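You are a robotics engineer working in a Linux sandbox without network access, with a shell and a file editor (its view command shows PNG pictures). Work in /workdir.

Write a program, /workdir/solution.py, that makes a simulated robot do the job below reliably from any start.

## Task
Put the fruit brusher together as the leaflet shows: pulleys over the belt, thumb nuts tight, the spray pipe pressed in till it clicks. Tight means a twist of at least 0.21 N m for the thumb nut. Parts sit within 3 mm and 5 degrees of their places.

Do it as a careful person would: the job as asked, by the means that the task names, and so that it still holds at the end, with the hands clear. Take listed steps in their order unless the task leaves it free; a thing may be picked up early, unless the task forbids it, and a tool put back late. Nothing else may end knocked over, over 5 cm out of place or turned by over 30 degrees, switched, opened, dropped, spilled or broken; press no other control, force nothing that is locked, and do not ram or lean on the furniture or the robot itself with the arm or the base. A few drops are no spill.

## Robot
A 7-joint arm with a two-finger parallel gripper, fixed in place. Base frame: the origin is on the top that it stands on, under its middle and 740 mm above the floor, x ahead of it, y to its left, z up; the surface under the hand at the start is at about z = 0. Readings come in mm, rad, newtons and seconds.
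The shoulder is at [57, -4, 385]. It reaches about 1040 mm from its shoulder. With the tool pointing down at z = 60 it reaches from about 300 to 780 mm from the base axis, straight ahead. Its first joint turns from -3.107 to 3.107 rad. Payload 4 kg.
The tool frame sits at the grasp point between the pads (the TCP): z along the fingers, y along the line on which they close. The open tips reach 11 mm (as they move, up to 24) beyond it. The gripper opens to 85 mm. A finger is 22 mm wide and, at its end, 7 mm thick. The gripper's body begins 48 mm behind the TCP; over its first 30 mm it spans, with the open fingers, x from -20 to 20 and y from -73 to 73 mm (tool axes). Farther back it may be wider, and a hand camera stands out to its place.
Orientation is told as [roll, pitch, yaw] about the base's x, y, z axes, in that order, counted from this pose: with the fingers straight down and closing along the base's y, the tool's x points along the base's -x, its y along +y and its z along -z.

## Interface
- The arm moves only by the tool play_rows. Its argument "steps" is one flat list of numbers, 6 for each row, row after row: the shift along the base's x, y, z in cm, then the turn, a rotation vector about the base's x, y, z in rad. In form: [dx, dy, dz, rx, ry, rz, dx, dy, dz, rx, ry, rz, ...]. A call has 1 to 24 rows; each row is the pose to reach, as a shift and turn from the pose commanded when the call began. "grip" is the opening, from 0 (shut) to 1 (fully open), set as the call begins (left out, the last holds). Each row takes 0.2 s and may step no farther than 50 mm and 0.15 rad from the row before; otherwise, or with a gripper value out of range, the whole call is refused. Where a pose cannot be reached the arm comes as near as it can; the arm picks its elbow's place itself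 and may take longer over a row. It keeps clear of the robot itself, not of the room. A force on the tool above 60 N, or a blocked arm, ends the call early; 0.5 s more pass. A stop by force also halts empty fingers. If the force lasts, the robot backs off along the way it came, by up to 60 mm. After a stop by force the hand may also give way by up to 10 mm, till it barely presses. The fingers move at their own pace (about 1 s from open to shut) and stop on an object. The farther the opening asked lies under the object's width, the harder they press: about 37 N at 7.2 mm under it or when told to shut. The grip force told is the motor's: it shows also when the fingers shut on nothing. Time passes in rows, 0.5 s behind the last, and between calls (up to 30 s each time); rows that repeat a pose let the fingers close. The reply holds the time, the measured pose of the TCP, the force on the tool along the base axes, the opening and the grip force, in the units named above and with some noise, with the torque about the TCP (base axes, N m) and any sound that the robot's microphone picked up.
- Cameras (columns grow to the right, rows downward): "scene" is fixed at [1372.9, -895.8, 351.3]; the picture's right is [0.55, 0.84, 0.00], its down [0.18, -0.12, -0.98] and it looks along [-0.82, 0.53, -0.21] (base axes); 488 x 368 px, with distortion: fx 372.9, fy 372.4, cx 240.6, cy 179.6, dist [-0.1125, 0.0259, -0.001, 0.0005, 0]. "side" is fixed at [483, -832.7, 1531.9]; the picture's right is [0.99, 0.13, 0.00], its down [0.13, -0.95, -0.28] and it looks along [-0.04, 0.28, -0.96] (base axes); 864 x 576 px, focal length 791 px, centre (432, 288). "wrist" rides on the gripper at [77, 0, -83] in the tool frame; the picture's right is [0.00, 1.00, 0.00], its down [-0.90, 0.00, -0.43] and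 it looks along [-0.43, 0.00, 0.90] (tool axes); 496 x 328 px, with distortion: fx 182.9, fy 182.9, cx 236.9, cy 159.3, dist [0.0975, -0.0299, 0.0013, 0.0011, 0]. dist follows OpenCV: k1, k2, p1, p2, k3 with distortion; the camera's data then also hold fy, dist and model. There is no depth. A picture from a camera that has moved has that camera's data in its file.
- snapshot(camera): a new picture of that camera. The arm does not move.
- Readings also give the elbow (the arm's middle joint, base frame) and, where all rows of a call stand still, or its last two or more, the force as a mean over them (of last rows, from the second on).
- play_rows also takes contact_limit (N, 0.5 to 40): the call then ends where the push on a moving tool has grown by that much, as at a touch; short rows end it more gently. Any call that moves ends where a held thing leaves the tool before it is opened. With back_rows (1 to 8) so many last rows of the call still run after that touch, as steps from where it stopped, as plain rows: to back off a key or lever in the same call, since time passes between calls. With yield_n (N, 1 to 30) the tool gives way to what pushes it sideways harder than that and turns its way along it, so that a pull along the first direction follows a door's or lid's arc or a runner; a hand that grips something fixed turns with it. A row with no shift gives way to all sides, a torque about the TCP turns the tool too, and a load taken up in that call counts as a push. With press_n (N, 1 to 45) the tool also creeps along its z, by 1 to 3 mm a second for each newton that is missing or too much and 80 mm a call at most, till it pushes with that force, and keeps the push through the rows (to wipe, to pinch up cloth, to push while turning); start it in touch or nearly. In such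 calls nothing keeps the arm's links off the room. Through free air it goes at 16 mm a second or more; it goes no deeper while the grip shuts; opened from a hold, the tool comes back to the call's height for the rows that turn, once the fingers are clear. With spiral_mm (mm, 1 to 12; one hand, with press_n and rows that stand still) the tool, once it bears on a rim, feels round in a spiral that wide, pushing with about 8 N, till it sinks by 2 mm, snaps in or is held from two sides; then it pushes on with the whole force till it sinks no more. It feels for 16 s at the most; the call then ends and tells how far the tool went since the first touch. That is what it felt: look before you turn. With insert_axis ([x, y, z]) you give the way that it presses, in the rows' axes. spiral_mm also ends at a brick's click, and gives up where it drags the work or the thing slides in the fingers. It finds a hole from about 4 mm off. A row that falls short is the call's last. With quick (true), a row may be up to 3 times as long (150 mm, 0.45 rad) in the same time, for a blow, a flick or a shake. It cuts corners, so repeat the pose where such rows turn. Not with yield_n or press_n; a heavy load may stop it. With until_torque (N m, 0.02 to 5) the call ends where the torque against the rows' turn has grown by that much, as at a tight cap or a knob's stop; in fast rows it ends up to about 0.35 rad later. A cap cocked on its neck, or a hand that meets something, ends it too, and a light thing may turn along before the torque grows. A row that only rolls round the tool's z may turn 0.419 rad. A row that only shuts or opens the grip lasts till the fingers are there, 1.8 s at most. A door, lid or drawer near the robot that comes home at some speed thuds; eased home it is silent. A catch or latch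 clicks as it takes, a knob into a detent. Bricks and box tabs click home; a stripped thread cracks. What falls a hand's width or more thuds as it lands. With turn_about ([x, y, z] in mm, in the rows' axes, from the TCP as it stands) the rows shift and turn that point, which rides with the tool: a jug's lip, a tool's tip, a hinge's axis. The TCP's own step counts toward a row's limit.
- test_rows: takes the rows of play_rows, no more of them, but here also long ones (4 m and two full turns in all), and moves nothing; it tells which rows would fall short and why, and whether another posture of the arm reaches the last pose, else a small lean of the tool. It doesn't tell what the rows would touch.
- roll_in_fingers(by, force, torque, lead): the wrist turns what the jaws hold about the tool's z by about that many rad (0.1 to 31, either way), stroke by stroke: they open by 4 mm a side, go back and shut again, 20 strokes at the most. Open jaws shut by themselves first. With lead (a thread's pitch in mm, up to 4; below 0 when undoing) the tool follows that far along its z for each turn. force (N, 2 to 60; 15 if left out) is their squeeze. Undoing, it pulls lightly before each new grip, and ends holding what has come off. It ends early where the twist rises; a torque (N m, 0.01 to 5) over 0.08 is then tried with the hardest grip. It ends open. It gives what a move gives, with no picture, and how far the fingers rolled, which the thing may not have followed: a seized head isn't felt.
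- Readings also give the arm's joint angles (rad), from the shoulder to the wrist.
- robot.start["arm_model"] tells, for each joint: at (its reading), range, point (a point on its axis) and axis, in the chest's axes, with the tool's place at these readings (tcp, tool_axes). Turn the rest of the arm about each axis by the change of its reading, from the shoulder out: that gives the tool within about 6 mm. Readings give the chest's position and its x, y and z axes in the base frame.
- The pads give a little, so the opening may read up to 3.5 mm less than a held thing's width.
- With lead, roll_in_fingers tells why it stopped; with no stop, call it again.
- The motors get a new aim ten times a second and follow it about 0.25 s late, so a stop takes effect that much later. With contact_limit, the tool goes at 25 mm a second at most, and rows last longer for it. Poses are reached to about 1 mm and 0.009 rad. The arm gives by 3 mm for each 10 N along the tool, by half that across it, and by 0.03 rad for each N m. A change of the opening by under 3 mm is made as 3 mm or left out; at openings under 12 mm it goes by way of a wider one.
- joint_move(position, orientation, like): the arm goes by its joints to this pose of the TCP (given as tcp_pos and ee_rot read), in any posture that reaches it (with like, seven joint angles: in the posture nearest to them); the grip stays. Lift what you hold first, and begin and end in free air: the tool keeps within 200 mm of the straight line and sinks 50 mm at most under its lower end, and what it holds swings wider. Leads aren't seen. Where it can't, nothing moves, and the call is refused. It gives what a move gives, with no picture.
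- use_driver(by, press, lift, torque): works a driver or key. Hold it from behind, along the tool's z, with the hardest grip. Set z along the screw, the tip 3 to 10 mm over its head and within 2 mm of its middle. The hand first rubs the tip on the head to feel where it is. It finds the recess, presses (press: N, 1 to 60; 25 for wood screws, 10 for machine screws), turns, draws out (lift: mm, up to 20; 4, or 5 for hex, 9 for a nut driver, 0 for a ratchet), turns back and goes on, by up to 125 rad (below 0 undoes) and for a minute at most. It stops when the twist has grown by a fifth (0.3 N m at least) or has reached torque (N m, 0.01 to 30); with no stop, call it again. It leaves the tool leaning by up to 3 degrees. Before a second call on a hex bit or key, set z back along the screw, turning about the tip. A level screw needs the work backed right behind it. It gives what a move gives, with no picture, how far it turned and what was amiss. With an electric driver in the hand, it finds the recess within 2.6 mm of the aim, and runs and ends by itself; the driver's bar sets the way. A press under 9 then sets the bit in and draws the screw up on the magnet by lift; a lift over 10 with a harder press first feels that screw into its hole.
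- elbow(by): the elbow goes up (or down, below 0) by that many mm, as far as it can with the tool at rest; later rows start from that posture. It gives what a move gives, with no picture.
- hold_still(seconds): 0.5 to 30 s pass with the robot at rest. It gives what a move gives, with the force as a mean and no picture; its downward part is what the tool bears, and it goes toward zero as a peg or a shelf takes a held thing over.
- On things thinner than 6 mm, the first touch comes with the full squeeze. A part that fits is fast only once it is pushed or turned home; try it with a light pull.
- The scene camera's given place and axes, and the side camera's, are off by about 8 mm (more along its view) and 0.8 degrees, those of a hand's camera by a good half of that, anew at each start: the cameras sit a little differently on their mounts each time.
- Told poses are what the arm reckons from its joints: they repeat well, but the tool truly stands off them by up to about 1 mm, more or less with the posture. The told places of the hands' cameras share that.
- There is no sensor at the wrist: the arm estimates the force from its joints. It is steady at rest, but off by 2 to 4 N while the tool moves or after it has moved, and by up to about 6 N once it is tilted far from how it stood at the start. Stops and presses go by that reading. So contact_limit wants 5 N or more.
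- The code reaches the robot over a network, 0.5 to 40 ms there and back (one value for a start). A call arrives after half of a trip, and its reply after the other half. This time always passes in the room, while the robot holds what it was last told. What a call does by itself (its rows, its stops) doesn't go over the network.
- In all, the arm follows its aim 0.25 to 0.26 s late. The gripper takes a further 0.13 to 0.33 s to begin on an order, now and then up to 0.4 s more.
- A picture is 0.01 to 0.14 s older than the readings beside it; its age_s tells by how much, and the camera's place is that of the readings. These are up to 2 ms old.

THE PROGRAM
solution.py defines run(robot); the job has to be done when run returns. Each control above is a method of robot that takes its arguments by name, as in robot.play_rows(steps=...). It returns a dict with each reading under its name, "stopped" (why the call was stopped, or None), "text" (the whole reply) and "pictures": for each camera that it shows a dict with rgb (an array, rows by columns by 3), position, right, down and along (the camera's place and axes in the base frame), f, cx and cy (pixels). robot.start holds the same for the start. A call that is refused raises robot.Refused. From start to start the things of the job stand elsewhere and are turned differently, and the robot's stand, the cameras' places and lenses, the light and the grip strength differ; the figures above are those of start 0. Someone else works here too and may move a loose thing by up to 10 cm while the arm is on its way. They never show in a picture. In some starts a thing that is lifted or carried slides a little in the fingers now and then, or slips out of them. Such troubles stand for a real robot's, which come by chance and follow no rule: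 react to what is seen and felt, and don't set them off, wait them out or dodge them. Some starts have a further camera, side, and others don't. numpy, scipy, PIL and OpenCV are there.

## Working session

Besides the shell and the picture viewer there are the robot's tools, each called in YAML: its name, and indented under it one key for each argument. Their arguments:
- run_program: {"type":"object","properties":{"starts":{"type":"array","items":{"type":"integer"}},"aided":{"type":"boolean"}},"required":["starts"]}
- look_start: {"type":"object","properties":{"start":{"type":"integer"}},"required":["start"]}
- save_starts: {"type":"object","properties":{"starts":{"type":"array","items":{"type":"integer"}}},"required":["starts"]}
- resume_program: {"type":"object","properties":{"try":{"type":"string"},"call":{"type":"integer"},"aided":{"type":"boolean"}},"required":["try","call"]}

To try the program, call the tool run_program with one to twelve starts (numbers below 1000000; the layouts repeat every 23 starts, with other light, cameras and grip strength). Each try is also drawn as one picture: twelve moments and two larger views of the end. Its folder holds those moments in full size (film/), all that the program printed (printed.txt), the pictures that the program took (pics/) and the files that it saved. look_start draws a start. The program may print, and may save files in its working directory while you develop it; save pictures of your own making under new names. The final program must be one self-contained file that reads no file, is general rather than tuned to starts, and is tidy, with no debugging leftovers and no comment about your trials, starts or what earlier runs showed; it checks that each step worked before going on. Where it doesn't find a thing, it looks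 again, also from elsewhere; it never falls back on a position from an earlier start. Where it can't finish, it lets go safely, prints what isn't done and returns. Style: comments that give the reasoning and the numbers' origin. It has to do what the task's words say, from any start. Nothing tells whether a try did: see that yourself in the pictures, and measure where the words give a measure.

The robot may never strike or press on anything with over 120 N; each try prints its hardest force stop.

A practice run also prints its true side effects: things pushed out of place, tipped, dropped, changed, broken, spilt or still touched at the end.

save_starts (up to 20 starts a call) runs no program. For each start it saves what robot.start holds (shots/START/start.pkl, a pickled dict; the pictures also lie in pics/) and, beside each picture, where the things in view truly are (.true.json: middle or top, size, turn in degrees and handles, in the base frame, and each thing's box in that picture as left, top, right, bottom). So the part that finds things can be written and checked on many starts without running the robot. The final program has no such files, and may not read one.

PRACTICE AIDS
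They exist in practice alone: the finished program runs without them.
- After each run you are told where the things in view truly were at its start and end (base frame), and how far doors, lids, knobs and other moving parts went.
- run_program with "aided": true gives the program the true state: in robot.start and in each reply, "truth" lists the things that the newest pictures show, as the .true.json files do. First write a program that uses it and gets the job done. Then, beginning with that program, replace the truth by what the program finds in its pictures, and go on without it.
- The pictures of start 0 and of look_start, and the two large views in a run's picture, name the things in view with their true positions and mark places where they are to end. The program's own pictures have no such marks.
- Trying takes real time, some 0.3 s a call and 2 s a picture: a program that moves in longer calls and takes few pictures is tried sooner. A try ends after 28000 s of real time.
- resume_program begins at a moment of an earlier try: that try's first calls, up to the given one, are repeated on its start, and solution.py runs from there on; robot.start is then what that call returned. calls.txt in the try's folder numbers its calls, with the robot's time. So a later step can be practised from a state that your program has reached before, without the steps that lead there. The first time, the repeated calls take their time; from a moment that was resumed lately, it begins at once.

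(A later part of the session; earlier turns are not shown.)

View /workdir/v/a.png

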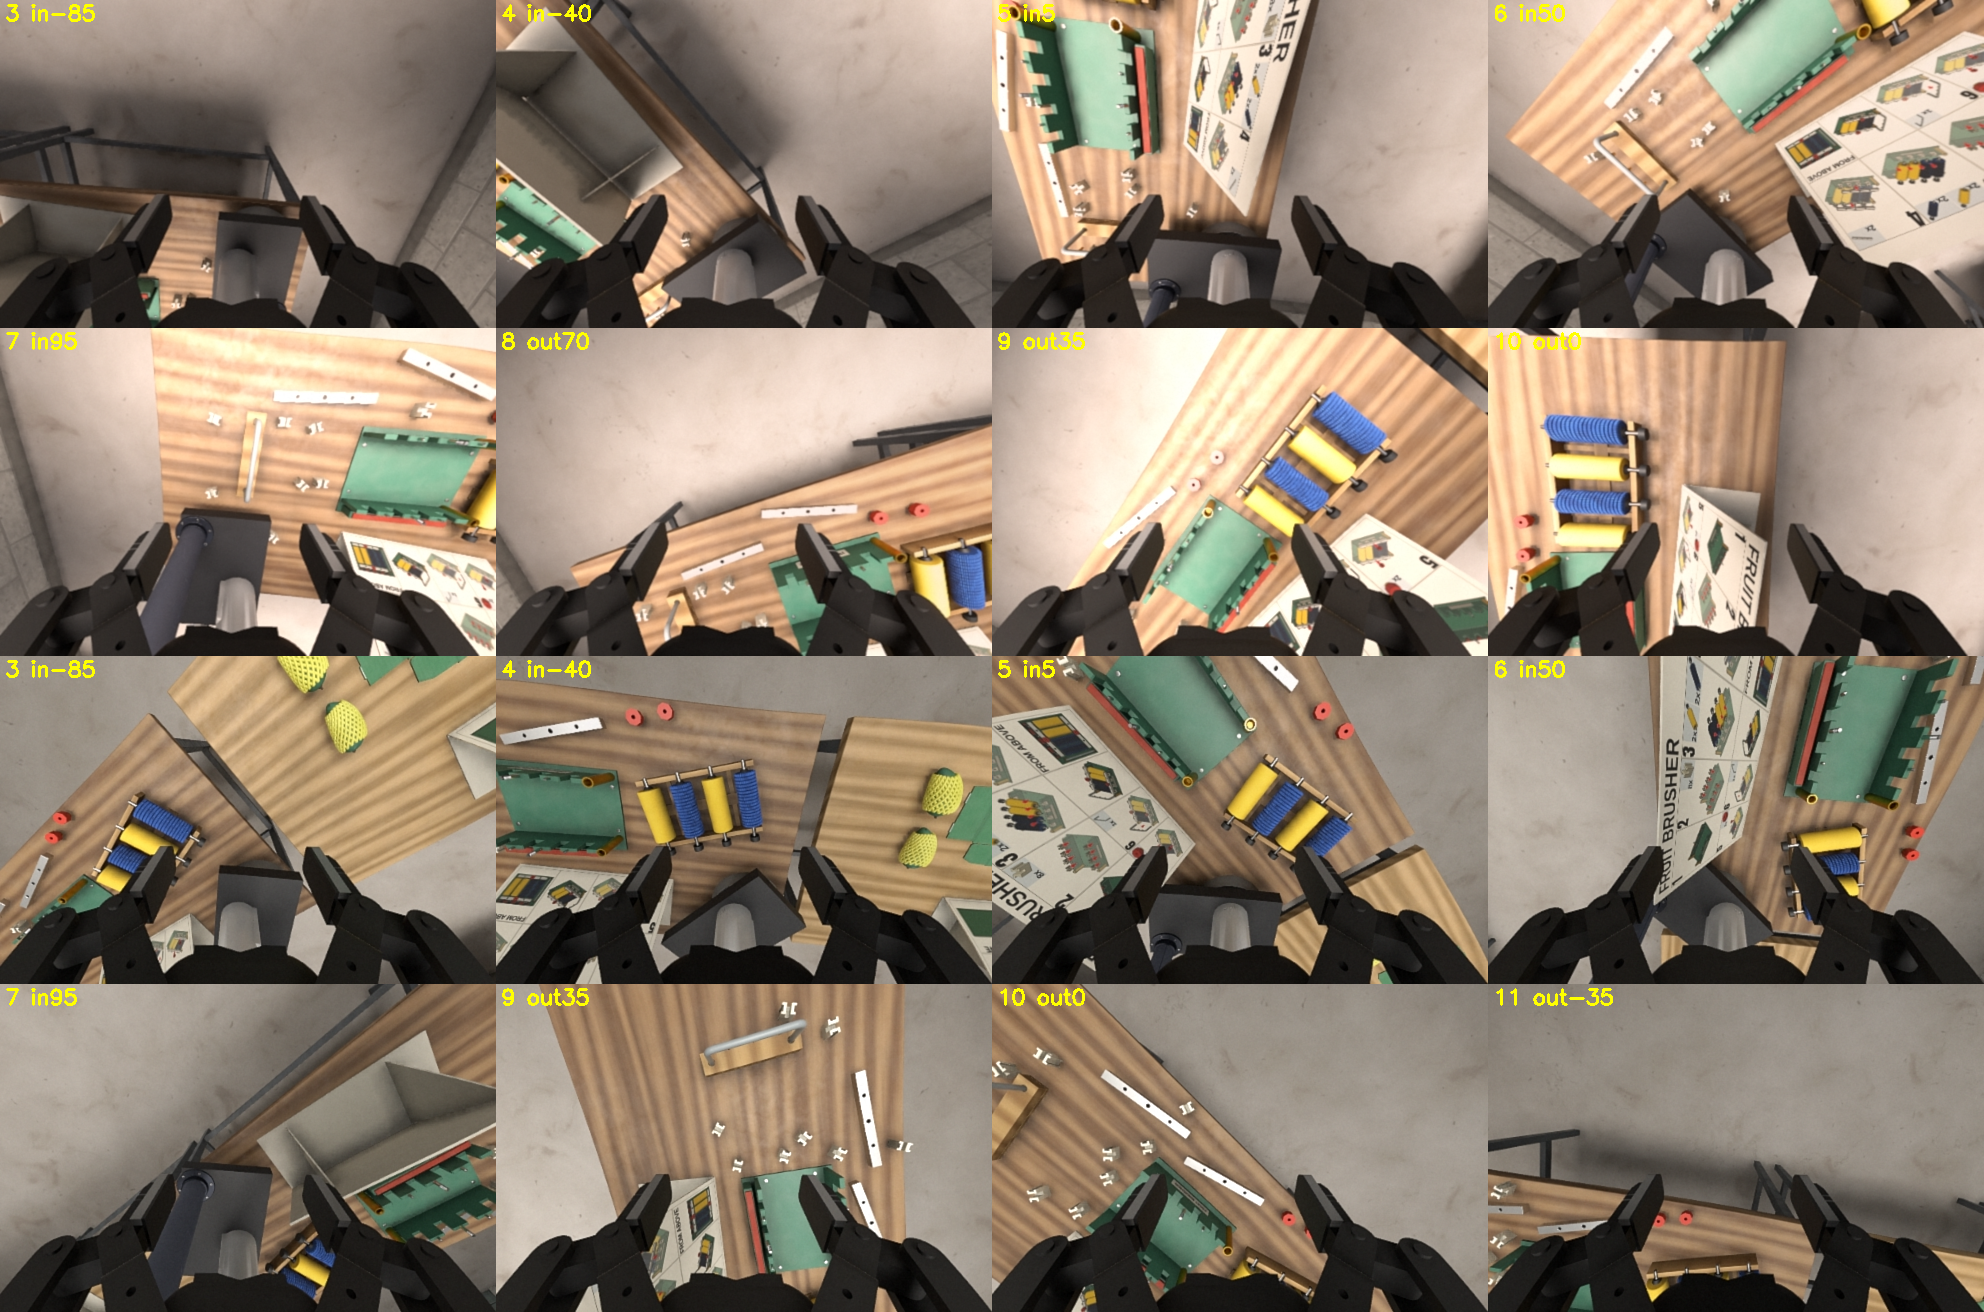

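```bash
cd /workdir; ls -la . dev runs; cat dev/xlib.py; cat dev/cam.py
```

```text
.:
total 40
drwxr-xr-x  8 agent agent 4096 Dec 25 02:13 .
drwxr-xr-x 22 root  root  4096 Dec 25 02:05 ..
drwxr-xr-x  2 agent agent 4096 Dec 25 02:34 dev
-rw-r--r--  1 agent agent  590 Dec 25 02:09 mont.py
drwxr-xr-x  2 agent agent 4096 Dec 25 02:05 pics
drwxr-xr-x 12 agent agent 4096 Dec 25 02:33 runs
drwxr-xr-x 28 agent agent 4096 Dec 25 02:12 shots
-rw-r--r--  1 agent agent 3952 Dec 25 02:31 solution.py
drwxr-xr-x  3 agent agent 4096 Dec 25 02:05 start0
drwxr-xr-x  2 agent agent 4096 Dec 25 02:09 v

dev:
total 80
drwxr-xr-x 2 agent agent 4096 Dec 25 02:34 .
drwxr-xr-x 8 agent agent 4096 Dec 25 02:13 ..
-rw-r--r-- 1 agent agent 1781 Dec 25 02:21 ba1.py
-rw-r--r-- 1 agent agent 2029 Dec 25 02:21 cam.py
-rw-r--r-- 1 agent agent  656 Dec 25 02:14 e1.py
-rw-r--r-- 1 agent agent 1944 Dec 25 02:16 e2.py
-rw-r--r-- 1 agent agent 1576 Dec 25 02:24 e3.py
-rw-r--r-- 1 agent agent  455 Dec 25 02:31 e4.py
-rw-r--r-- 1 agent agent 4850 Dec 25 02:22 fitdim.py
-rw-r--r-- 1 agent agent 1189 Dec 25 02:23 fp.pkl
-rw-r--r-- 1 agent agent  176 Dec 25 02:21 he006.npy
-rw-r--r-- 1 agent agent 1186 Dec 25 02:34 k1.py
-rw-r--r-- 1 agent agent 1360 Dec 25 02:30 lay.py
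-rw-r--r-- 1 agent agent  696 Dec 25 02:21 m1.py
-rw-r--r-- 1 agent agent 2627 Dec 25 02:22 m2.py
-rw-r--r-- 1 agent agent 4186 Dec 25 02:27 m3.py
-rw-r--r-- 1 agent agent  975 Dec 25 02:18 show.py
-rw-r--r-- 1 agent agent 3497 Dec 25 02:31 xlib.py

runs:
total 48
drwxr-xr-x 12 agent agent 4096 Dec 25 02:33 .
drwxr-xr-x  8 agent agent 4096 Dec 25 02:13 ..
drwxr-xr-x  3 agent agent 4096 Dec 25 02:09 002_start1
drwxr-xr-x  4 agent agent 4096 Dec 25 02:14 004_start0
drwxr-xr-x  4 agent agent 4096 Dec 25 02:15 005_start0
drwxr-xr-x  4 agent agent 4096 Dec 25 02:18 006_start0
drwxr-xr-x  4 agent agent 4096 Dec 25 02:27 007_start0
drwxr-xr-x  4 agent agent 4096 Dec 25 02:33 008_start12
drwxr-xr-x  4 agent agent 4096 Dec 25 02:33 008_start14
drwxr-xr-x  4 agent agent 4096 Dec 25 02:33 008_start15
drwxr-xr-x  4 agent agent 4096 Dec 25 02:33 008_start2
drwxr-xr-x  4 agent agent 4096 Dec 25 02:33 008_start22
import numpy as np, cv2, math, pickle, time
from scipy.spatial.transform import Rotation as Rot
R0=np.diag([-1.,1.,-1.])
def rot_of(rpy): return Rot.from_euler('xyz',rpy).as_matrix()@R0
def rpy_of(R): return Rot.from_matrix(R@R0.T).as_euler('xyz')
def rz(a): return Rot.from_rotvec([0,0,a]).as_matrix()
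def rv(v): return Rot.from_rotvec(v).as_matrix()
def down(yaw,tilt=0.):
    return rz(yaw)@rv([0,tilt,0])@R0
class X:
    def __init__(s,robot):
        s.r=robot; s.last=robot.start; s.shots=[]
        s.sync()
    def sync(s):
        s.p=np.array(s.last['tcp_pos'],float); s.R=rot_of(s.last['ee_rot'])
    def go(s,p,R=None,step=45,**kw):
        p=np.array(p,float); R=s.R if R is None else R
        while True:
            d=p-s.p; w=Rot.from_matrix(R@s.R.T).as_rotvec()
            n=max(1,int(np.ceil(max(np.linalg.norm(d)/step,np.linalg.norm(w)/0.14))))
            m=min(n,24); rows=[]
            for i in range(1,m+1): rows+=list(d*i/n/10)+list(w*i/n)
            if m==n and m<24 and not kw: rows+=rows[-6:]
            s.last=s.r.play_rows(steps=[float(v) for v in rows],**kw)
            s.p=s.p+d*m/n; s.R=rv(w*m/n)@s.R
            if s.last['stopped']:
                print('STOP',s.last['stopped']); s.sync(); return s.last
            if np.linalg.norm(s.p-s.last['tcp_pos'])>5 and not kw:
                print('SHORT',s.p,s.last['text']); s.sync(); return s.last
            if m==n: return s.last
    def grip(s,w):
        s.last=s.r.play_rows(steps=[0.]*6,grip=w/85); return s.last
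    def snap(s,cam='wrist',tag=''):
        s.sn=s.r.snapshot(camera=cam)
        pic=dict(s.sn['pictures'][cam]); pic['tcp']=s.last['tcp_pos']; pic['rot']=s.last['ee_rot']; pic['tag']=tag; pic['cam']=cam
        pic['q']=s.last['joint angles']; pic['truth']=s.sn.get('truth')
        s.shots.append(pic); return pic
    def save(s): pickle.dump(s.shots,open('shots.pkl','wb'))
    def look(s,target,yaw,dist,lean=0.):
        # put the camera's axis on target; lean = camera axis tilt from vertical
        R=down(yaw,0.444-lean)
        al=R@np.array([-0.43,0,0.9026]); c=np.array(target,float)-al*dist
        return s.go(c-R@np.array([77,0,-83.]),R)
def cyl(p,R):
    az=np.arctan2(p[1],p[0]-60); Q=rz(-az)@R; z=Q[:,2]
    ax=np.cross([0,0,-1.],z); s=np.linalg.norm(ax); sw=ax/max(s,1e-9)*np.arctan2(s,-z[2])
    T=rv(-sw)@Q@R0.T
    return np.array([az,np.hypot(p[0]-60,p[1]),p[2],np.arctan2(T[1,0],T[0,0])%(2*np.pi),sw[0],sw[1]])
def uncyl(c):
    return np.array([60+c[1]*np.cos(c[0]),c[1]*np.sin(c[0]),c[2]]), rz(c[0])@rv([c[4],c[5],0])@rz(c[3])@R0
def swing(x,p,R):
    x.sync(); a=cyl(x.p,x.R); b=cyl(p,R)
    a[3]=np.pi+x.last['joint angles'][6]+((a[3]-np.pi-x.last['joint angles'][6]+np.pi)%(2*np.pi)-np.pi)
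    n=1
    while True:
        ps=[uncyl(a+(b-a)*i/n) for i in range(n+1)]
        if all(np.linalg.norm(u[0]-v[0])<48 and Rot.from_matrix(u[1]@v[1].T).magnitude()<0.145 for u,v in zip(ps,ps[1:])): break
        n+=1
    ps=ps[1:]+ps[-1:]
    while ps:
        rows=[]
        for q,Q in ps[:24]: rows+=list((q-x.p)/10)+list(Rot.from_matrix(Q@x.R.T).as_rotvec())
        x.last=x.r.play_rows(steps=[float(v) for v in rows]); x.p,x.R=ps[:24][-1]; ps=ps[24:]
        if x.last['stopped'] or np.linalg.norm(x.p-x.last['tcp_pos'])>5: print('SHORT',x.p,x.last['text']); x.sync(); return
def ringpose(az,r,z,tau):
    R=down(np.radians(az)+np.pi,np.radians(tau)); c=np.array([60+r*np.cos(np.radians(az)),r*np.sin(np.radians(az)),z])
    return c-R@np.array([77,0,-83.]),R
import numpy as np, cv2, pickle
from xlib import *
class Cam:
    def __init__(s,pic,he=np.zeros(6)):
        s.pic=pic; s.rgb=pic['rgb']; s.f=pic['f']; s.fy=pic.get('fy',s.f); s.cx=pic['cx']; s.cy=pic['cy']; s.d=np.array(pic.get('dist',np.zeros(5)),float)
        C=np.c_[pic['right'],pic['down'],pic['along']]; u,_,v=np.linalg.svd(C); s.C0=u@v; s.p0=np.array(pic['position'],float)
        s.set(he)
    def set(s,he):
        s.p=s.p0+s.C0@he[:3]; s.C=s.C0@rv(he[3:6]); return s
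    def proj(s,P):
        c=(np.asarray(P,float)-s.p)@s.C
        x=c[...,0]/c[...,2]; y=c[...,1]/c[...,2]; r=x*x+y*y; k1,k2,p1,p2,k3=s.d
        g=1+r*(k1+r*(k2+r*k3))
        return np.stack([(x*g+2*p1*x*y+p2*(r+2*x*x))*s.f+s.cx,(y*g+p1*(r+2*y*y)+2*p2*x*y)*s.fy+s.cy],-1)
    def ray(s,uv):
        uv=np.asarray(uv,float).reshape(-1,1,2)
        n=cv2.undistortPointsIter(uv,np.array([[s.f,0,s.cx],[0,s.fy,s.cy],[0,0,1]]),s.d,None,None,(3,30,1e-8))[:,0]
        return np.c_[n,np.ones(len(n))]@s.C.T
    def hit(s,uv,z):
        r=s.ray(uv); return s.p+r*((z-s.p[2])/r[:,2:3])
    def plane(s,o,ex,ey,xr,yr,res):
        xs=np.arange(xr[0],xr[1]+1e-6,res); ys=np.arange(yr[0],yr[1]+1e-6,res)
        P=np.asarray(o,float)+xs[None,:,None]*np.asarray(ex,float)+ys[:,None,None]*np.asarray(ey,float)
        uv=s.proj(P).astype(np.float32)
        return cv2.remap(s.rgb,uv[...,0],uv[...,1],cv2.INTER_CUBIC)
def grid(im,xr,yr,res,step=10):
    im=im[:,:,::-1].copy()
    for x in range(int(np.ceil(xr[0]/step))*step,int(xr[1])+1,step):
        u=int(round((x-xr[0])/res)); cv2.line(im,(u,0),(u,8),(0,255,255),1); cv2.putText(im,str(x),(u-10,20),0,0.35,(0,255,255),1)
        for y in range(int(np.ceil(yr[0]/step))*step,int(yr[1])+1,step):
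            im[min(int(round((y-yr[0])/res)),im.shape[0]-1),min(u,im.shape[1]-1)]=(255,0,255)
    for y in range(int(np.ceil(yr[0]/step))*step,int(yr[1])+1,step):
        v=int(round((y-yr[0])/res)); cv2.line(im,(0,v),(8,v),(0,255,255),1); cv2.putText(im,str(y),(10,v+4),0,0.35,(0,255,255),1)
    return im
```

```bash
cd /workdir; cat dev/fitdim.py; cat dev/m2.py; cat dev/m3.py; cat dev/show.py; cat dev/lay.py; cat dev/k1.py; cat dev/e4.py
```

```text
from cam import *
from show import tile
from scipy.optimize import least_squares
np.set_printoptions(precision=2,suppress=True,linewidth=200)
def seg(a,b,n):
    a=np.array(a,float);b=np.array(b,float); t=(np.arange(n)+1)/(n+1)
    return np.c_[a+t[:,None]*(b-a),np.tile((b-a)/np.linalg.norm(b-a),(n,1))]
def ring(c,r,n,e1=(1,0,0),e2=(0,1,0)):
    a=np.arange(n)*2*np.pi/n; e1=np.array(e1,float); e2=np.array(e2,float)
    return np.c_[np.array(c,float)+r*(np.cos(a)[:,None]*e1+np.sin(a)[:,None]*e2),-np.sin(a)[:,None]*e1+np.cos(a)[:,None]*e2]
def sil(a,b,r,eye,n):
    a=np.array(a,float);b=np.array(b,float); d=(b-a)/np.linalg.norm(b-a); v=eye-a; v=v-d*(v@d); D=np.linalg.norm(v); v/=D; w=np.cross(d,v)
    c=r/D; s=np.sqrt(1-c*c)
    return np.r_[seg(a+r*(c*v+s*w),b+r*(c*v+s*w),n),seg(a+r*(c*v-s*w),b+r*(c*v-s*w),n)]
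def hidden(P,eye,boxes,eps=0.4):
    d=eye-P; d[abs(d)<1e-9]=1e-9; h=np.zeros(len(P),bool)
    for lo,hi in boxes:
        t1=(np.array(lo)+eps-P)/d; t2=(np.array(hi)-eps-P)/d
        tn=np.minimum(t1,t2).max(1); tf=np.maximum(t1,t2).min(1)
        h|=(tf>np.maximum(tn,0))&(tn<1)
    return h
def measure(img,uv,n,reach):
    t=np.arange(-reach-1,reach+1.01,0.5); tg=n[:,::-1]*[1,-1]; pr=0
    for o in (-1,0,1):
        q=(uv[:,None]+t[None,:,None]*n[:,None]+o*tg[:,None]).astype(np.float32)
        pr=pr+cv2.remap(img,q[...,0],q[...,1],cv2.INTER_CUBIC)/3
    g=np.linalg.norm(pr[:,2:]-pr[:,:-2],axis=2); t=t[1:-1]
    pk=(g[:,1:-1]>=g[:,:-2])&(g[:,1:-1]>=g[:,2:])
    sc=g[:,1:-1]*pk*np.exp(-(t[1:-1]/reach)**2)
    k=sc.argmax(1)+1; i=np.arange(len(k)); a,b,c=g[i,k-1],g[i,k],g[i,k+1]
    return t[k]+0.25*(a-c)/np.minimum(a+c-2*b,-1e-6), b*(sc.max(1)>0)
def fit(cams,model,par,free,reaches=(4,3,2,1.5,1.5),thr=10,mask=None,hefree=False,percam=0):
    # model(par,eye_local)->edges,boxes in local frame ; par has x,y,z,yaw
    def pose(p): return rz(p['yaw']/1000)@rv([p.get('rx',0)/1000,p.get('ry',0)/1000,0]),np.array([p['x'],p['y'],p['z']])
    HE=['h0','h1','h2','h3','h4','h5']
    def sethe(p):
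        if 'h0' in p:
            for c in cams: c.set(np.array([p[k] for k in HE])*[1,1,1,.001,.001,.001])
    dc=np.zeros((len(cams),3))
    for reach in reaches:
        sethe(par); R,t=pose(par); obs=[]
        for ci,c in enumerate(cams):
            eye=(c.p-t-dc[ci])@R; E,B=model(par,eye); P=E[:,:3]@R.T+t+dc[ci]; T=E[:,3:]@R.T
            uv=c.proj(P); d=c.proj(P+T*.5)-uv; ln=np.linalg.norm(d,axis=1); n=d[:,::-1]*[1,-1]/ln[:,None]
            cc=(P-c.p)@c.C
            ok=(cc[:,2]>30)&(np.hypot(cc[:,0],cc[:,1])<1.7*cc[:,2])&(uv[:,0]>6)&(uv[:,0]<490)&(uv[:,1]>6)&(uv[:,1]<295)&~((uv[:,1]>190)&(abs(uv[:,0]-238)>60))&~hidden(E[:,:3],eye,B)&(ln>0.3*.5*183/cc[:,2])
            k=np.where(ok)[0]
            if len(k)==0: obs.append((k,uv[k],n[k])); continue
            off,g=measure(c.rgb.astype(np.float32),uv[k],n[k],reach); k2=g>thr
            obs.append((k[k2],uv[k][k2]+off[k2,None]*n[k][k2],n[k][k2]))
        def res(x):
            p=dict(par); p.update(zip(free,x)); sethe(p); R,t=pose(p); out=[]
            d=x[len(free):].reshape(-1,3) if percam else dc
            for ci,(c,(k,m,n)) in enumerate(zip(cams,obs)):
                if len(k)==0: continue
                E,_=model(p,(c.p-t-d[ci])@R); out.append(((c.proj(E[k,:3]@R.T+t+d[ci])-m)*n).sum(1))
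            out.append((x[:len(free)]-x0[:len(free)])*0.01)
            if percam: out.append(d.ravel()*percam)
            return np.concatenate(out)
        x0=np.array([par[k] for k in free],float)
        if percam: x0=np.r_[x0,dc.ravel()]
        x=x0.copy()
        for it in range(3):
            r=res(x); J=np.array([(res(x+e*.02)-r)/.02 for e in np.eye(len(x))]).T
            dx=np.zeros(len(x))
            for _ in range(6):
                w=1/(1+((r+J@dx)/(reach/5))**2)
                if percam: w[-dc.size:]=1
                dx=-np.linalg.solve(J.T@(J*w[:,None]),J.T@(w*r))
            x=x+dx
            break
        par.update(zip(free,x))
        if percam: dc=x[len(free):].reshape(-1,3)
        print(len(r),'med',np.median(abs(res(x))).round(3))
    print({k:round(float(v),2) for k,v in par.items()})
    if percam: print(dc.T)
    sethe(par); R,t=pose(par); ims=[]
    for ci,c in enumerate(cams):
        eye=(c.p-t-dc[ci])@R; E,B=model(par,eye); P=E[~hidden(E[:,:3],eye,B),:3]@R.T+t+dc[ci]; P=P[((P-c.p)@c.C)[:,2]>30]
        ims.append((c.rgb,c.proj(P)))
    return par,ims
def draw(im,uv,s=2,crop=None):
    if crop is not None:
        m=uv.mean(0).round().astype(int); x0=np.clip(m[0]-crop,0,496-2*crop); y0=np.clip(m[1]-crop,0,328-2*crop); im=im[y0:y0+2*crop,x0:x0+2*crop]; uv=uv-[x0,y0]
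    im=cv2.resize(im[:,:,::-1],None,fx=s,fy=s,interpolation=cv2.INTER_CUBIC)
    for u,v in (uv+.5)*s-.5:
        if abs(u)<5000 and abs(v)<5000: cv2.circle(im,(int(round(u)),int(round(v))),1,(255,0,255),-1)
    return im
from fitdim import *
sh=pickle.load(open('../runs/006_start0/shots.pkl','rb')); he=np.load('he006.npy')
cams=[Cam(s,he) for s in sh[:27]]
def frame(p,eye):
    E=[];B=[]; L,Y,T,H,W,N,c,Z=[p[k] for k in 'L Y T H W N c Z'.split()]; P=p['P']
    xs=[-L]+[P*k+s*W/2 for k in (-1.5,-.5,.5,1.5) for s in (-1,1)]+[L]
    for sy in (-1,1):
        y0,y1=sy*Y-T/2,sy*Y+T/2
        B.append(((-L,y0,0),(L,y1,N)))
        for i in range(5):
            a,b=xs[2*i],xs[2*i+1]; B.append(((a,y0,0),(b,y1,H-1)))
            ca=c if i else 0; cb=c if i<4 else 0
            for y in (y0,y1):
                E+=[seg((a+2,y,H),(b-2,y,H),6),seg((a,y,N),(a,y,H-3),4),seg((b,y,N),(b,y,H-3),4)]
                if i<4: E.append(seg((b,y,N),(xs[2*i+2],y,N),4))
            E+=[seg((a+ca,y0,H),(a+ca,y1,H),2),seg((b-cb,y0,H),(b-cb,y1,H),2)]
            if i<4: E+=[seg((b,y0,N),(b,y1,N),2),seg((xs[2*i+2],y0,N),(xs[2*i+2],y1,N),2)]
        for y in (y0,y1): E+=[seg((-L,y,Z),(L,y,Z),20),seg((L,y,Z),(L,y,N),5)]
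        E+=[ring((p['sx'],sy*p['sy'],p['sz']),p['sro'],16),ring((p['sx'],sy*p['sy'],p['sz']),p['sri'],12),sil((p['sx'],sy*p['sy'],10),(p['sx'],sy*p['sy'],p['sz']),p['sro'],eye,6)]
        E+=[ring((0,sy*Y,p['tz']),p['tr2'],8),sil((0,sy*Y,H+17),(0,sy*Y,p['tz']-2),p['tr'],eye,4)]
        for sx in (-1,1): E+=[ring((sx*p['px'],sy*Y,p['pz']),p['pr2'],4),sil((sx*p['px'],sy*Y,H),(sx*p['px'],sy*Y,p['pz']-2),p['pr'],eye,2)]
        for x in (p['w0'],p['w1']): E.append(ring((x,sy*p['wy'],p['wz']),p['wr'],6))
    E+=[seg((p['x0'],p['y0'],Z),(p['x0'],p['y1'],Z),20),seg((p['x1'],p['y0'],Z),(p['x1'],p['y1'],Z),20),seg((p['x0'],p['y0'],Z),(p['x1'],p['y0'],Z),20),seg((p['x0'],p['y1'],Z),(p['x1'],p['y1'],Z),20)]
    bx,b0,b1,bz=p['bx'],p['b0'],p['b1'],p['bz']
    E+=[seg((-bx,b0,bz),(bx,b0,bz),20),seg((-bx,b1,bz),(bx,b1,bz),20),seg((bx,b0,bz),(bx,b1,bz),3),seg((-bx,b0,bz),(-bx,b1,bz),3)]
    B.append(((-bx,b0,0),(bx,b1,bz)))
    return np.concatenate(E),B
par=dict(x=459.8,y=-335.4,z=-1.5,yaw=0,rx=0,ry=0,L=123,Y=85,T=10,H=75,W=20,N=45,c=1,Z=5,P=58,sx=-137,sy=85,sz=77,sro=11,sri=8,tz=104,tr=4,tr2=3,px=58,pz=87,pr=2.5,pr2=1.5,w0=-135,w1=110.5,wy=60,wz=6.5,wr=4,x0=-149,x1=123,y0=-97,y1=125,bx=115,b0=104,b1=120,bz=45)
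par.update({f'h{i}':he[i]*(1 if i<3 else 1000) for i in range(6)})
import sys,os
if os.path.exists('fp.pkl'): par=pickle.load(open('fp.pkl','rb'))
free=[k for k in par if k not in ('z',)]
par,ims=fit(cams,frame,par,free,reaches=(3,2,1.5,1.5) if os.path.exists('fp.pkl') else (5,4,3,2,1.5),percam=float(sys.argv[1]))
pickle.dump(par,open('fp.pkl','wb'))
tile([draw(*ims[i])[:520] for i in (0,5,8,13,17,15)],2,'../v/a.png')
from fitdim import *
import fitdim
sh=pickle.load(open('../runs/007_start0/shots.pkl','rb')); fp=pickle.load(open('fp.pkl','rb'))
he=np.array([fp[f'h{i}'] for i in range(6)])*[1,1,1,.001,.001,.001]
cams=[Cam(s,he) for s in sh]
def block(p,eye):
    a,b,g,k,s,H,F,c=[p[n] for n in 'a b g k s H F c'.split()]; E=[];B=[]
    for sx in (-1,1):
        for sy in (-1,1):
            S=np.array([sx,sy,1]); f=lambda u,v,n: seg(S*u,S*v,n)
            E+=[f((a,g,H),(a,b,H),2),f((s,b,H),(a,b,H),4),f((k,g,H),(a,g,H),2),f((k,0,H),(k,g,H),2),f((s+c,0,H),(s+c,b,H),3),
                f((a,b,0),(a,b,H),8),f((a,g,3),(a,g,H),8),f((s,b,F),(s,b,H-2),5),f((0,b,F),(s,b,F),2),f((0,b,0),(a,b,0),4),f((k,0,0),(k,g,0),2)]
            B.append(np.sort([S*(s,g,0),S*(a,b,H)],0))
        B.append(np.sort([(sx*s,-b,0),(sx*k,b,H)],0))
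    B.append(((-k,-b,0),(k,b,F)))
    return np.concatenate(E),B
par=dict(x=663,y=-290,z=-1.5,yaw=92*17.45,a=14,b=9.5,g=5.5,k=10,s=4.5,H=30,F=14,c=1)
par,ims=fit(cams[5:13],block,par,list(par),percam=1,reaches=(3,2,1.5,1.5,1.5))
out=[draw(*i,s=5,crop=40) for i in ims]
def nut(p,eye):
    E=[]; a=np.arange(9)*np.pi/4+np.pi/8; V=np.c_[np.cos(a),np.sin(a)]*p['r']/np.cos(np.pi/8)
    for i in range(8):
        E.append(seg((*V[i],p['H']),(*V[i+1],p['H']),5))
        if (V[i]+V[i+1])@(eye[:2]-V[i])>0: E+=[seg((*V[i],p['h']),(*V[i+1],p['h']),5),seg((*V[i],p['h']),(*V[i],p['H']),4),seg((*V[i+1],p['h']),(*V[i+1],p['H']),4)]
    E.append(ring((0,0,p['H']),p['ri'],12)); E.append(ring((0,0,0),p['rc'],24))
    return np.concatenate(E),[((-13,-13,p['h']),(13,13,p['H'])),((-8,-8,0),(8,8,10))]
par=dict(x=251,y=-564,z=-1.5,yaw=-53*17.45+393,r=15,H=23,h=8,ri=4,rc=10)
par,ims=fit(cams[16:20],nut,par,[k for k in par if k!='z'],percam=1,reaches=(4,3,2,1.5,1.5))
out+=[draw(*i,s=5,crop=40) for i in ims]
tile(out,4,'../v/a.png')
def bar(p,eye):
    E=[];a,b,H=p['a'],p['b'],p['H']
    for s in (-1,1):
        E+=[seg((-a,s*b,H),(a,s*b,H),30),seg((s*a,-b,H),(s*a,b,H),5),seg((-a,s*b,0),(a,s*b,0),30),ring((s*p['p'],0,H),p['r2'],8)]
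    E.append(ring((0,0,H),p['r1'],10))
    return np.concatenate(E),[((-a,-b,0),(a,b,H))]
par=dict(x=460,y=-524,z=-1.5,yaw=5*17.45,a=110,b=10,H=16,p=58,r1=4.5,r2=3.5)
par,ims=fit(cams[13:16],bar,par,list(par),percam=1,reaches=(4,3,2,1.5,1.5))
out=[draw(*ims[1],s=2)]
def roller(p,eye):
    X=((1,0,0),(0,0,1))
    E=[sil((0,p['y0']+3,0),(0,p['y1']-3,0),p['R'],eye,20),sil((0,p['a0'],0),(0,p['y0']-8,0),p['r'],eye,4),sil((0,p['y1']+8,0),(0,p['p0'],0),p['r'],eye,4),sil((0,p['p0'],0),(0,p['p1'],0),p['rp'],eye,4)]
    for y,r in ((p['y0'],p['R']-1),(p['y1'],p['R']-1),(p['a0'],p['r']),(p['p0'],p['rp']),(p['p1'],p['rp'])):
        e=ring((0,y,0),r,24,*X); E.append(e[[0,1,2,3,4,5,6,7,8,9,10,11,12]])
    return np.concatenate(E),[((-17,p['y0'],-17),(17,p['y1'],17))]
par=dict(x=238,y=-340,z=31,yaw=-12*17.45,y0=-70,y1=70,R=26,r=4,a0=-96,p0=101,p1=116,rp=14)
par,ims=fit([cams[i] for i in (20,21,22,23,25,26)],roller,par,[k for k in par if k!='y1'],percam=1,reaches=(6,5,4,3,2,1.5,1.5))
out+=[draw(*ims[i],s=2) for i in (0,2,3)]
def pipe(p,eye):
    E=[sil((0,-60,p['H']),(0,60,p['H']),p['r'],eye,20)]
    for s in (-1,1):
        E+=[sil((0,s*p['Y'],p['h']+3),(0,s*p['Y'],p['H']-22),p['r'],eye,10),seg((s*p['a'],-p['b'],p['h']),(s*p['a'],p['b'],p['h']),20),seg((-p['a'],s*p['b'],p['h']),(p['a'],s*p['b'],p['h']),5),seg((s*p['a'],-p['b'],0),(s*p['a'],p['b'],0),20),ring((0,s*p['Y'],p['h']),p['rh'],10)]
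        c=p['c']
        for a in (0.3,0.6,0.9,1.2):
            m=np.array([0,s*(p['Y']-c+c*np.cos(a)),p['H']-c+c*np.sin(a)]); t=np.array([0,-s*np.sin(a),np.cos(a)])
            E.append(sil(m-t,m+t,p['r'],eye,1))
    return np.concatenate(E),[((-p['a'],-p['b'],0),(p['a'],p['b'],p['h']))]
A=cams[27].hit(np.array([(192,165),(365,172)])/1.23,22);Bq=cams[31].hit(np.array([(186,173),(372,180)])/1.23,22); print(A,Bq)
m=(A+Bq).mean(0)/2; d=A[1]-A[0]
par=dict(x=m[0],y=m[1],z=-1.5,yaw=1000*(np.arctan2(d[1],d[0])-np.pi/2),H=100,r=7,Y=85,a=20,b=110,h=24,rh=9,c=18)
par,ims=fit(cams[27:32],pipe,par,[k for k in par if k!='z'],percam=1,reaches=(10,8,6,5,4,3,2,1.5,1.5))
out+=[draw(*ims[i],s=2) for i in (1,2)]
tile([o[:560] for o in out],2,'../v/b.png')
import pickle, sys, cv2, numpy as np
def show(shots, idx, out, cols=2, scale=2, crop=None):
    ims=[]
    for i in idx:
        im=shots[i]['rgb'][:,:,::-1].copy()
        if crop: im=im[crop[1]:crop[3],crop[0]:crop[2]]
        im=cv2.resize(im,None,fx=scale,fy=scale,interpolation=cv2.INTER_CUBIC)
        cv2.putText(im,f"{i} {shots[i].get('tag','')}",(5,20),0,0.7,(0,255,255),2)
        ims.append(im)
    tile(ims,cols,out)
def tile(ims,cols,out):
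    h=max(i.shape[0] for i in ims); w=max(i.shape[1] for i in ims)
    M=np.zeros(((len(ims)+cols-1)//cols*h,cols*w,3),np.uint8)
    for k,i in enumerate(ims):
        if i.ndim==2: i=cv2.cvtColor(i,cv2.COLOR_GRAY2BGR)
        M[k//cols*h:k//cols*h+i.shape[0],k%cols*w:k%cols*w+i.shape[1]]=i
    cv2.imwrite(out,M)
if __name__=='__main__':
    sh=pickle.load(open(sys.argv[1]+'/shots.pkl','rb'))
    show(sh,eval(sys.argv[2]),sys.argv[3],int(sys.argv[4]),float(sys.argv[5]),eval(sys.argv[6]) if len(sys.argv)>6 else None)
from cam import *
import json
from scipy.optimize import least_squares
from show import tile
def truth(s):
    allt=[]
    for c in ('side','scene','wrist'):
        t=json.load(open(f'../shots/{s}/pics/000_{c}.true.json'))['things']
        for a in t:
            if not any(a['centre']==b['centre'] for b in allt): allt.append(a)
    return allt
def sidecam(s):
    d=pickle.load(open(f'../shots/{s}/start.pkl','rb')); c=Cam(d['pictures']['side'])
    t=[a for a in json.load(open(f'../shots/{s}/pics/000_side.true.json'))['things'] if 'box' in a and ('block' in a['name'] or 'nut' in a['name'] or 'bar' in a['name'])]
    P=np.array([a['centre'] for a in t]); U=np.array([[(a['box'][0]+a['box'][2])/2-.5,(a['box'][1]+a['box'][3])/2-.5] for a in t])
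    r=least_squares(lambda x:np.r_[(c.set(x).proj(P)-U).ravel(),x[:3]/10,x[3:]/0.02],np.zeros(6)); c.set(r.x); return c
if __name__=='__main__':
    ims=[]
    for s in range(23):
        T=truth(s); az=[np.degrees(np.arctan2(a['centre'][1],a['centre'][0]-60)) for a in T]
        print(s,int(min(az)),int(max(az)),end=' | ')
        c=sidecam(s); im=c.plane([0,0,10],[1,0,0],[0,-1,0],(-250,1100),(-800,800),4)[:,:,::-1].copy()
        for r in (240,730): cv2.circle(im,(int(310/4),200),r//4,(255,255,0),1)
        cv2.putText(im,str(s),(5,20),0,.7,(0,0,255),2); ims.append(im)
    tile(ims,6,'../v/a.png')
from cam import *
np.set_printoptions(precision=3,suppress=True,linewidth=200)
def mk(m):
    A=np.array(m['axis']); A/=np.linalg.norm(A,axis=1)[:,None]; Pt=np.array(m['point'])+[0,0,384.8]
    def fk(q):
        R=np.eye(3); t=np.zeros(3); ax=[]; pt=[]
        for i in range(7):
            ax.append(R@A[i]); pt.append(R@Pt[i]+t)
            Ri=rv(A[i]*(q[i]-m['at'][i])); t=t+R@(Pt[i]-Ri@Pt[i]); R=R@Ri
        return R@(np.array(m['tcp'])+[0,0,384.8])+t, R@np.array(m['tool_axes']).T,np.array(ax),np.array(pt)
    return fk
for s in (12,15,2):
    m=pickle.load(open(f'../shots/{s}/start.pkl','rb'))['arm_model']; fk=mk(m)
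    if s==12: print(fk(np.zeros(7)))
    sh=[a for a in pickle.load(open(f'../runs/008_start{s}/shots.pkl','rb')) if 'q' in a][:10]
    for a,b in zip(sh,sh[1:]):
        q=np.array(a['q']); ca=cyl(np.array(a['tcp']),rot_of(a['rot'])); cb=cyl(np.array(b['tcp']),rot_of(b['rot']))
        for t in np.r_[np.linspace(0,1,30),1,1]:
            p,R=uncyl(ca+(cb-ca)*t); p0,R0_,ax,pt=fk(q)
            J=np.r_[np.cross(ax,p0-pt).T/1000,ax.T]; e=np.r_[(p-p0)/1000,Rot.from_matrix(R@R0_.T).as_rotvec()]
            q=q+np.linalg.pinv(J)@e
        print(s,q-b['q'])
def run(robot):
    x=X(robot)
    for c,p in robot.start['pictures'].items():
        x.shots.append(dict(p,tag='start',cam=c))
    x.go([x.p[0],x.p[1],385])
    for az in (-85,-40,5,50,95):
        swing(x,*ringpose(az,430,470,5)); x.snap(tag='in%d'%az); print(az,x.last['joint angles'])
    for az in (70,35,0,-35,-70):
        swing(x,*ringpose(az,780,440,15)); x.snap(tag='out%d'%az); print(az,x.last['joint angles'])
    x.snap('side')
    x.save()
```

View /workdir/start0/pics/000_side.png

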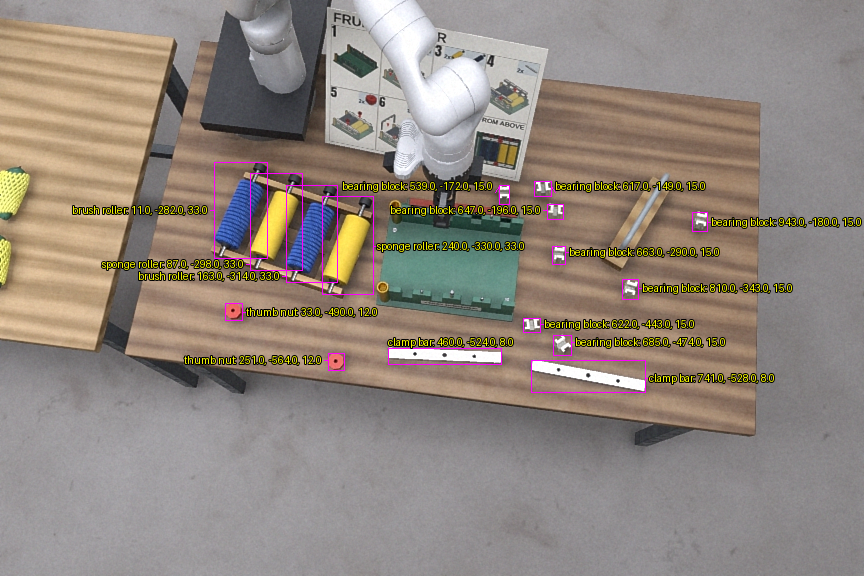

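```bash
cd /workdir/dev; python lay.py; cp ../v/a.png ../v/lay.png; ls ../runs/005_start0 ../runs/005_start0/pics | head -40; cat e1.py
```

```text
0 -99 -11 | 1 -54 32 | 2 -61 35 | 3 -74 33 | 4 -62 38 | 5 -81 29 | 6 -86 29 | 7 -44 40 | 8 -72 33 | 9 16 109 | 10 -53 30 | 11 -99 -7 | 12 18 110 | 13 -102 -16 | 14 -55 29 | 15 -47 37 | 16 -76 41 | 17 -82 33 | 18 -103 -7 | 19 -78 28 | 20 -69 38 | 21 -58 32 | 22 -90 32 | ../runs/005_start0:
calls.txt
film
film.png
pics
printed.txt
shots.pkl
solution.py

../runs/005_start0/pics:
000_scene.json
000_scene.png
000_side.json
000_side.png
000_wrist.json
000_wrist.png
002_wrist.json
002_wrist.png
006_wrist.json
006_wrist.png
009_wrist.json
009_wrist.png
011_wrist.json
011_wrist.png
013_wrist.json
013_wrist.png
015_wrist.json
015_wrist.png
017_wrist.json
017_wrist.png
020_wrist.json
020_wrist.png
022_wrist.json
022_wrist.png
024_wrist.json
024_wrist.png
def run(robot):
    x=X(robot)
    r=x.go(x.p+[0,0,10])
    t=time.time()
    x.snap(); print(x.sn['text'], x.sn.keys(), time.time()-t)
    r=robot.test_rows(steps=[50,0,-30,0,0,0]); print(r['text'],r.keys())
    r=robot.test_rows(steps=[5,0,-3,0,0,0]); print(r['text'])
    # leaflet
    for tx in (390,):
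        x.go([tx,-270,280],down(np.pi/2,-0.35)); x.snap(tag='leaf')
    print(x.last['text'])
    for tx in (540,440,340,240):
        x.go([tx,-110,140],down(np.pi/2,-0.30)); x.snap(tag='leaf')
    for tx in (240,340,440,540):
        x.go([tx,-40,240],down(np.pi/2,-0.45)); x.snap(tag='leaf')
    x.go([450,-300,300],down(np.pi/2,0))
    x.save()
```

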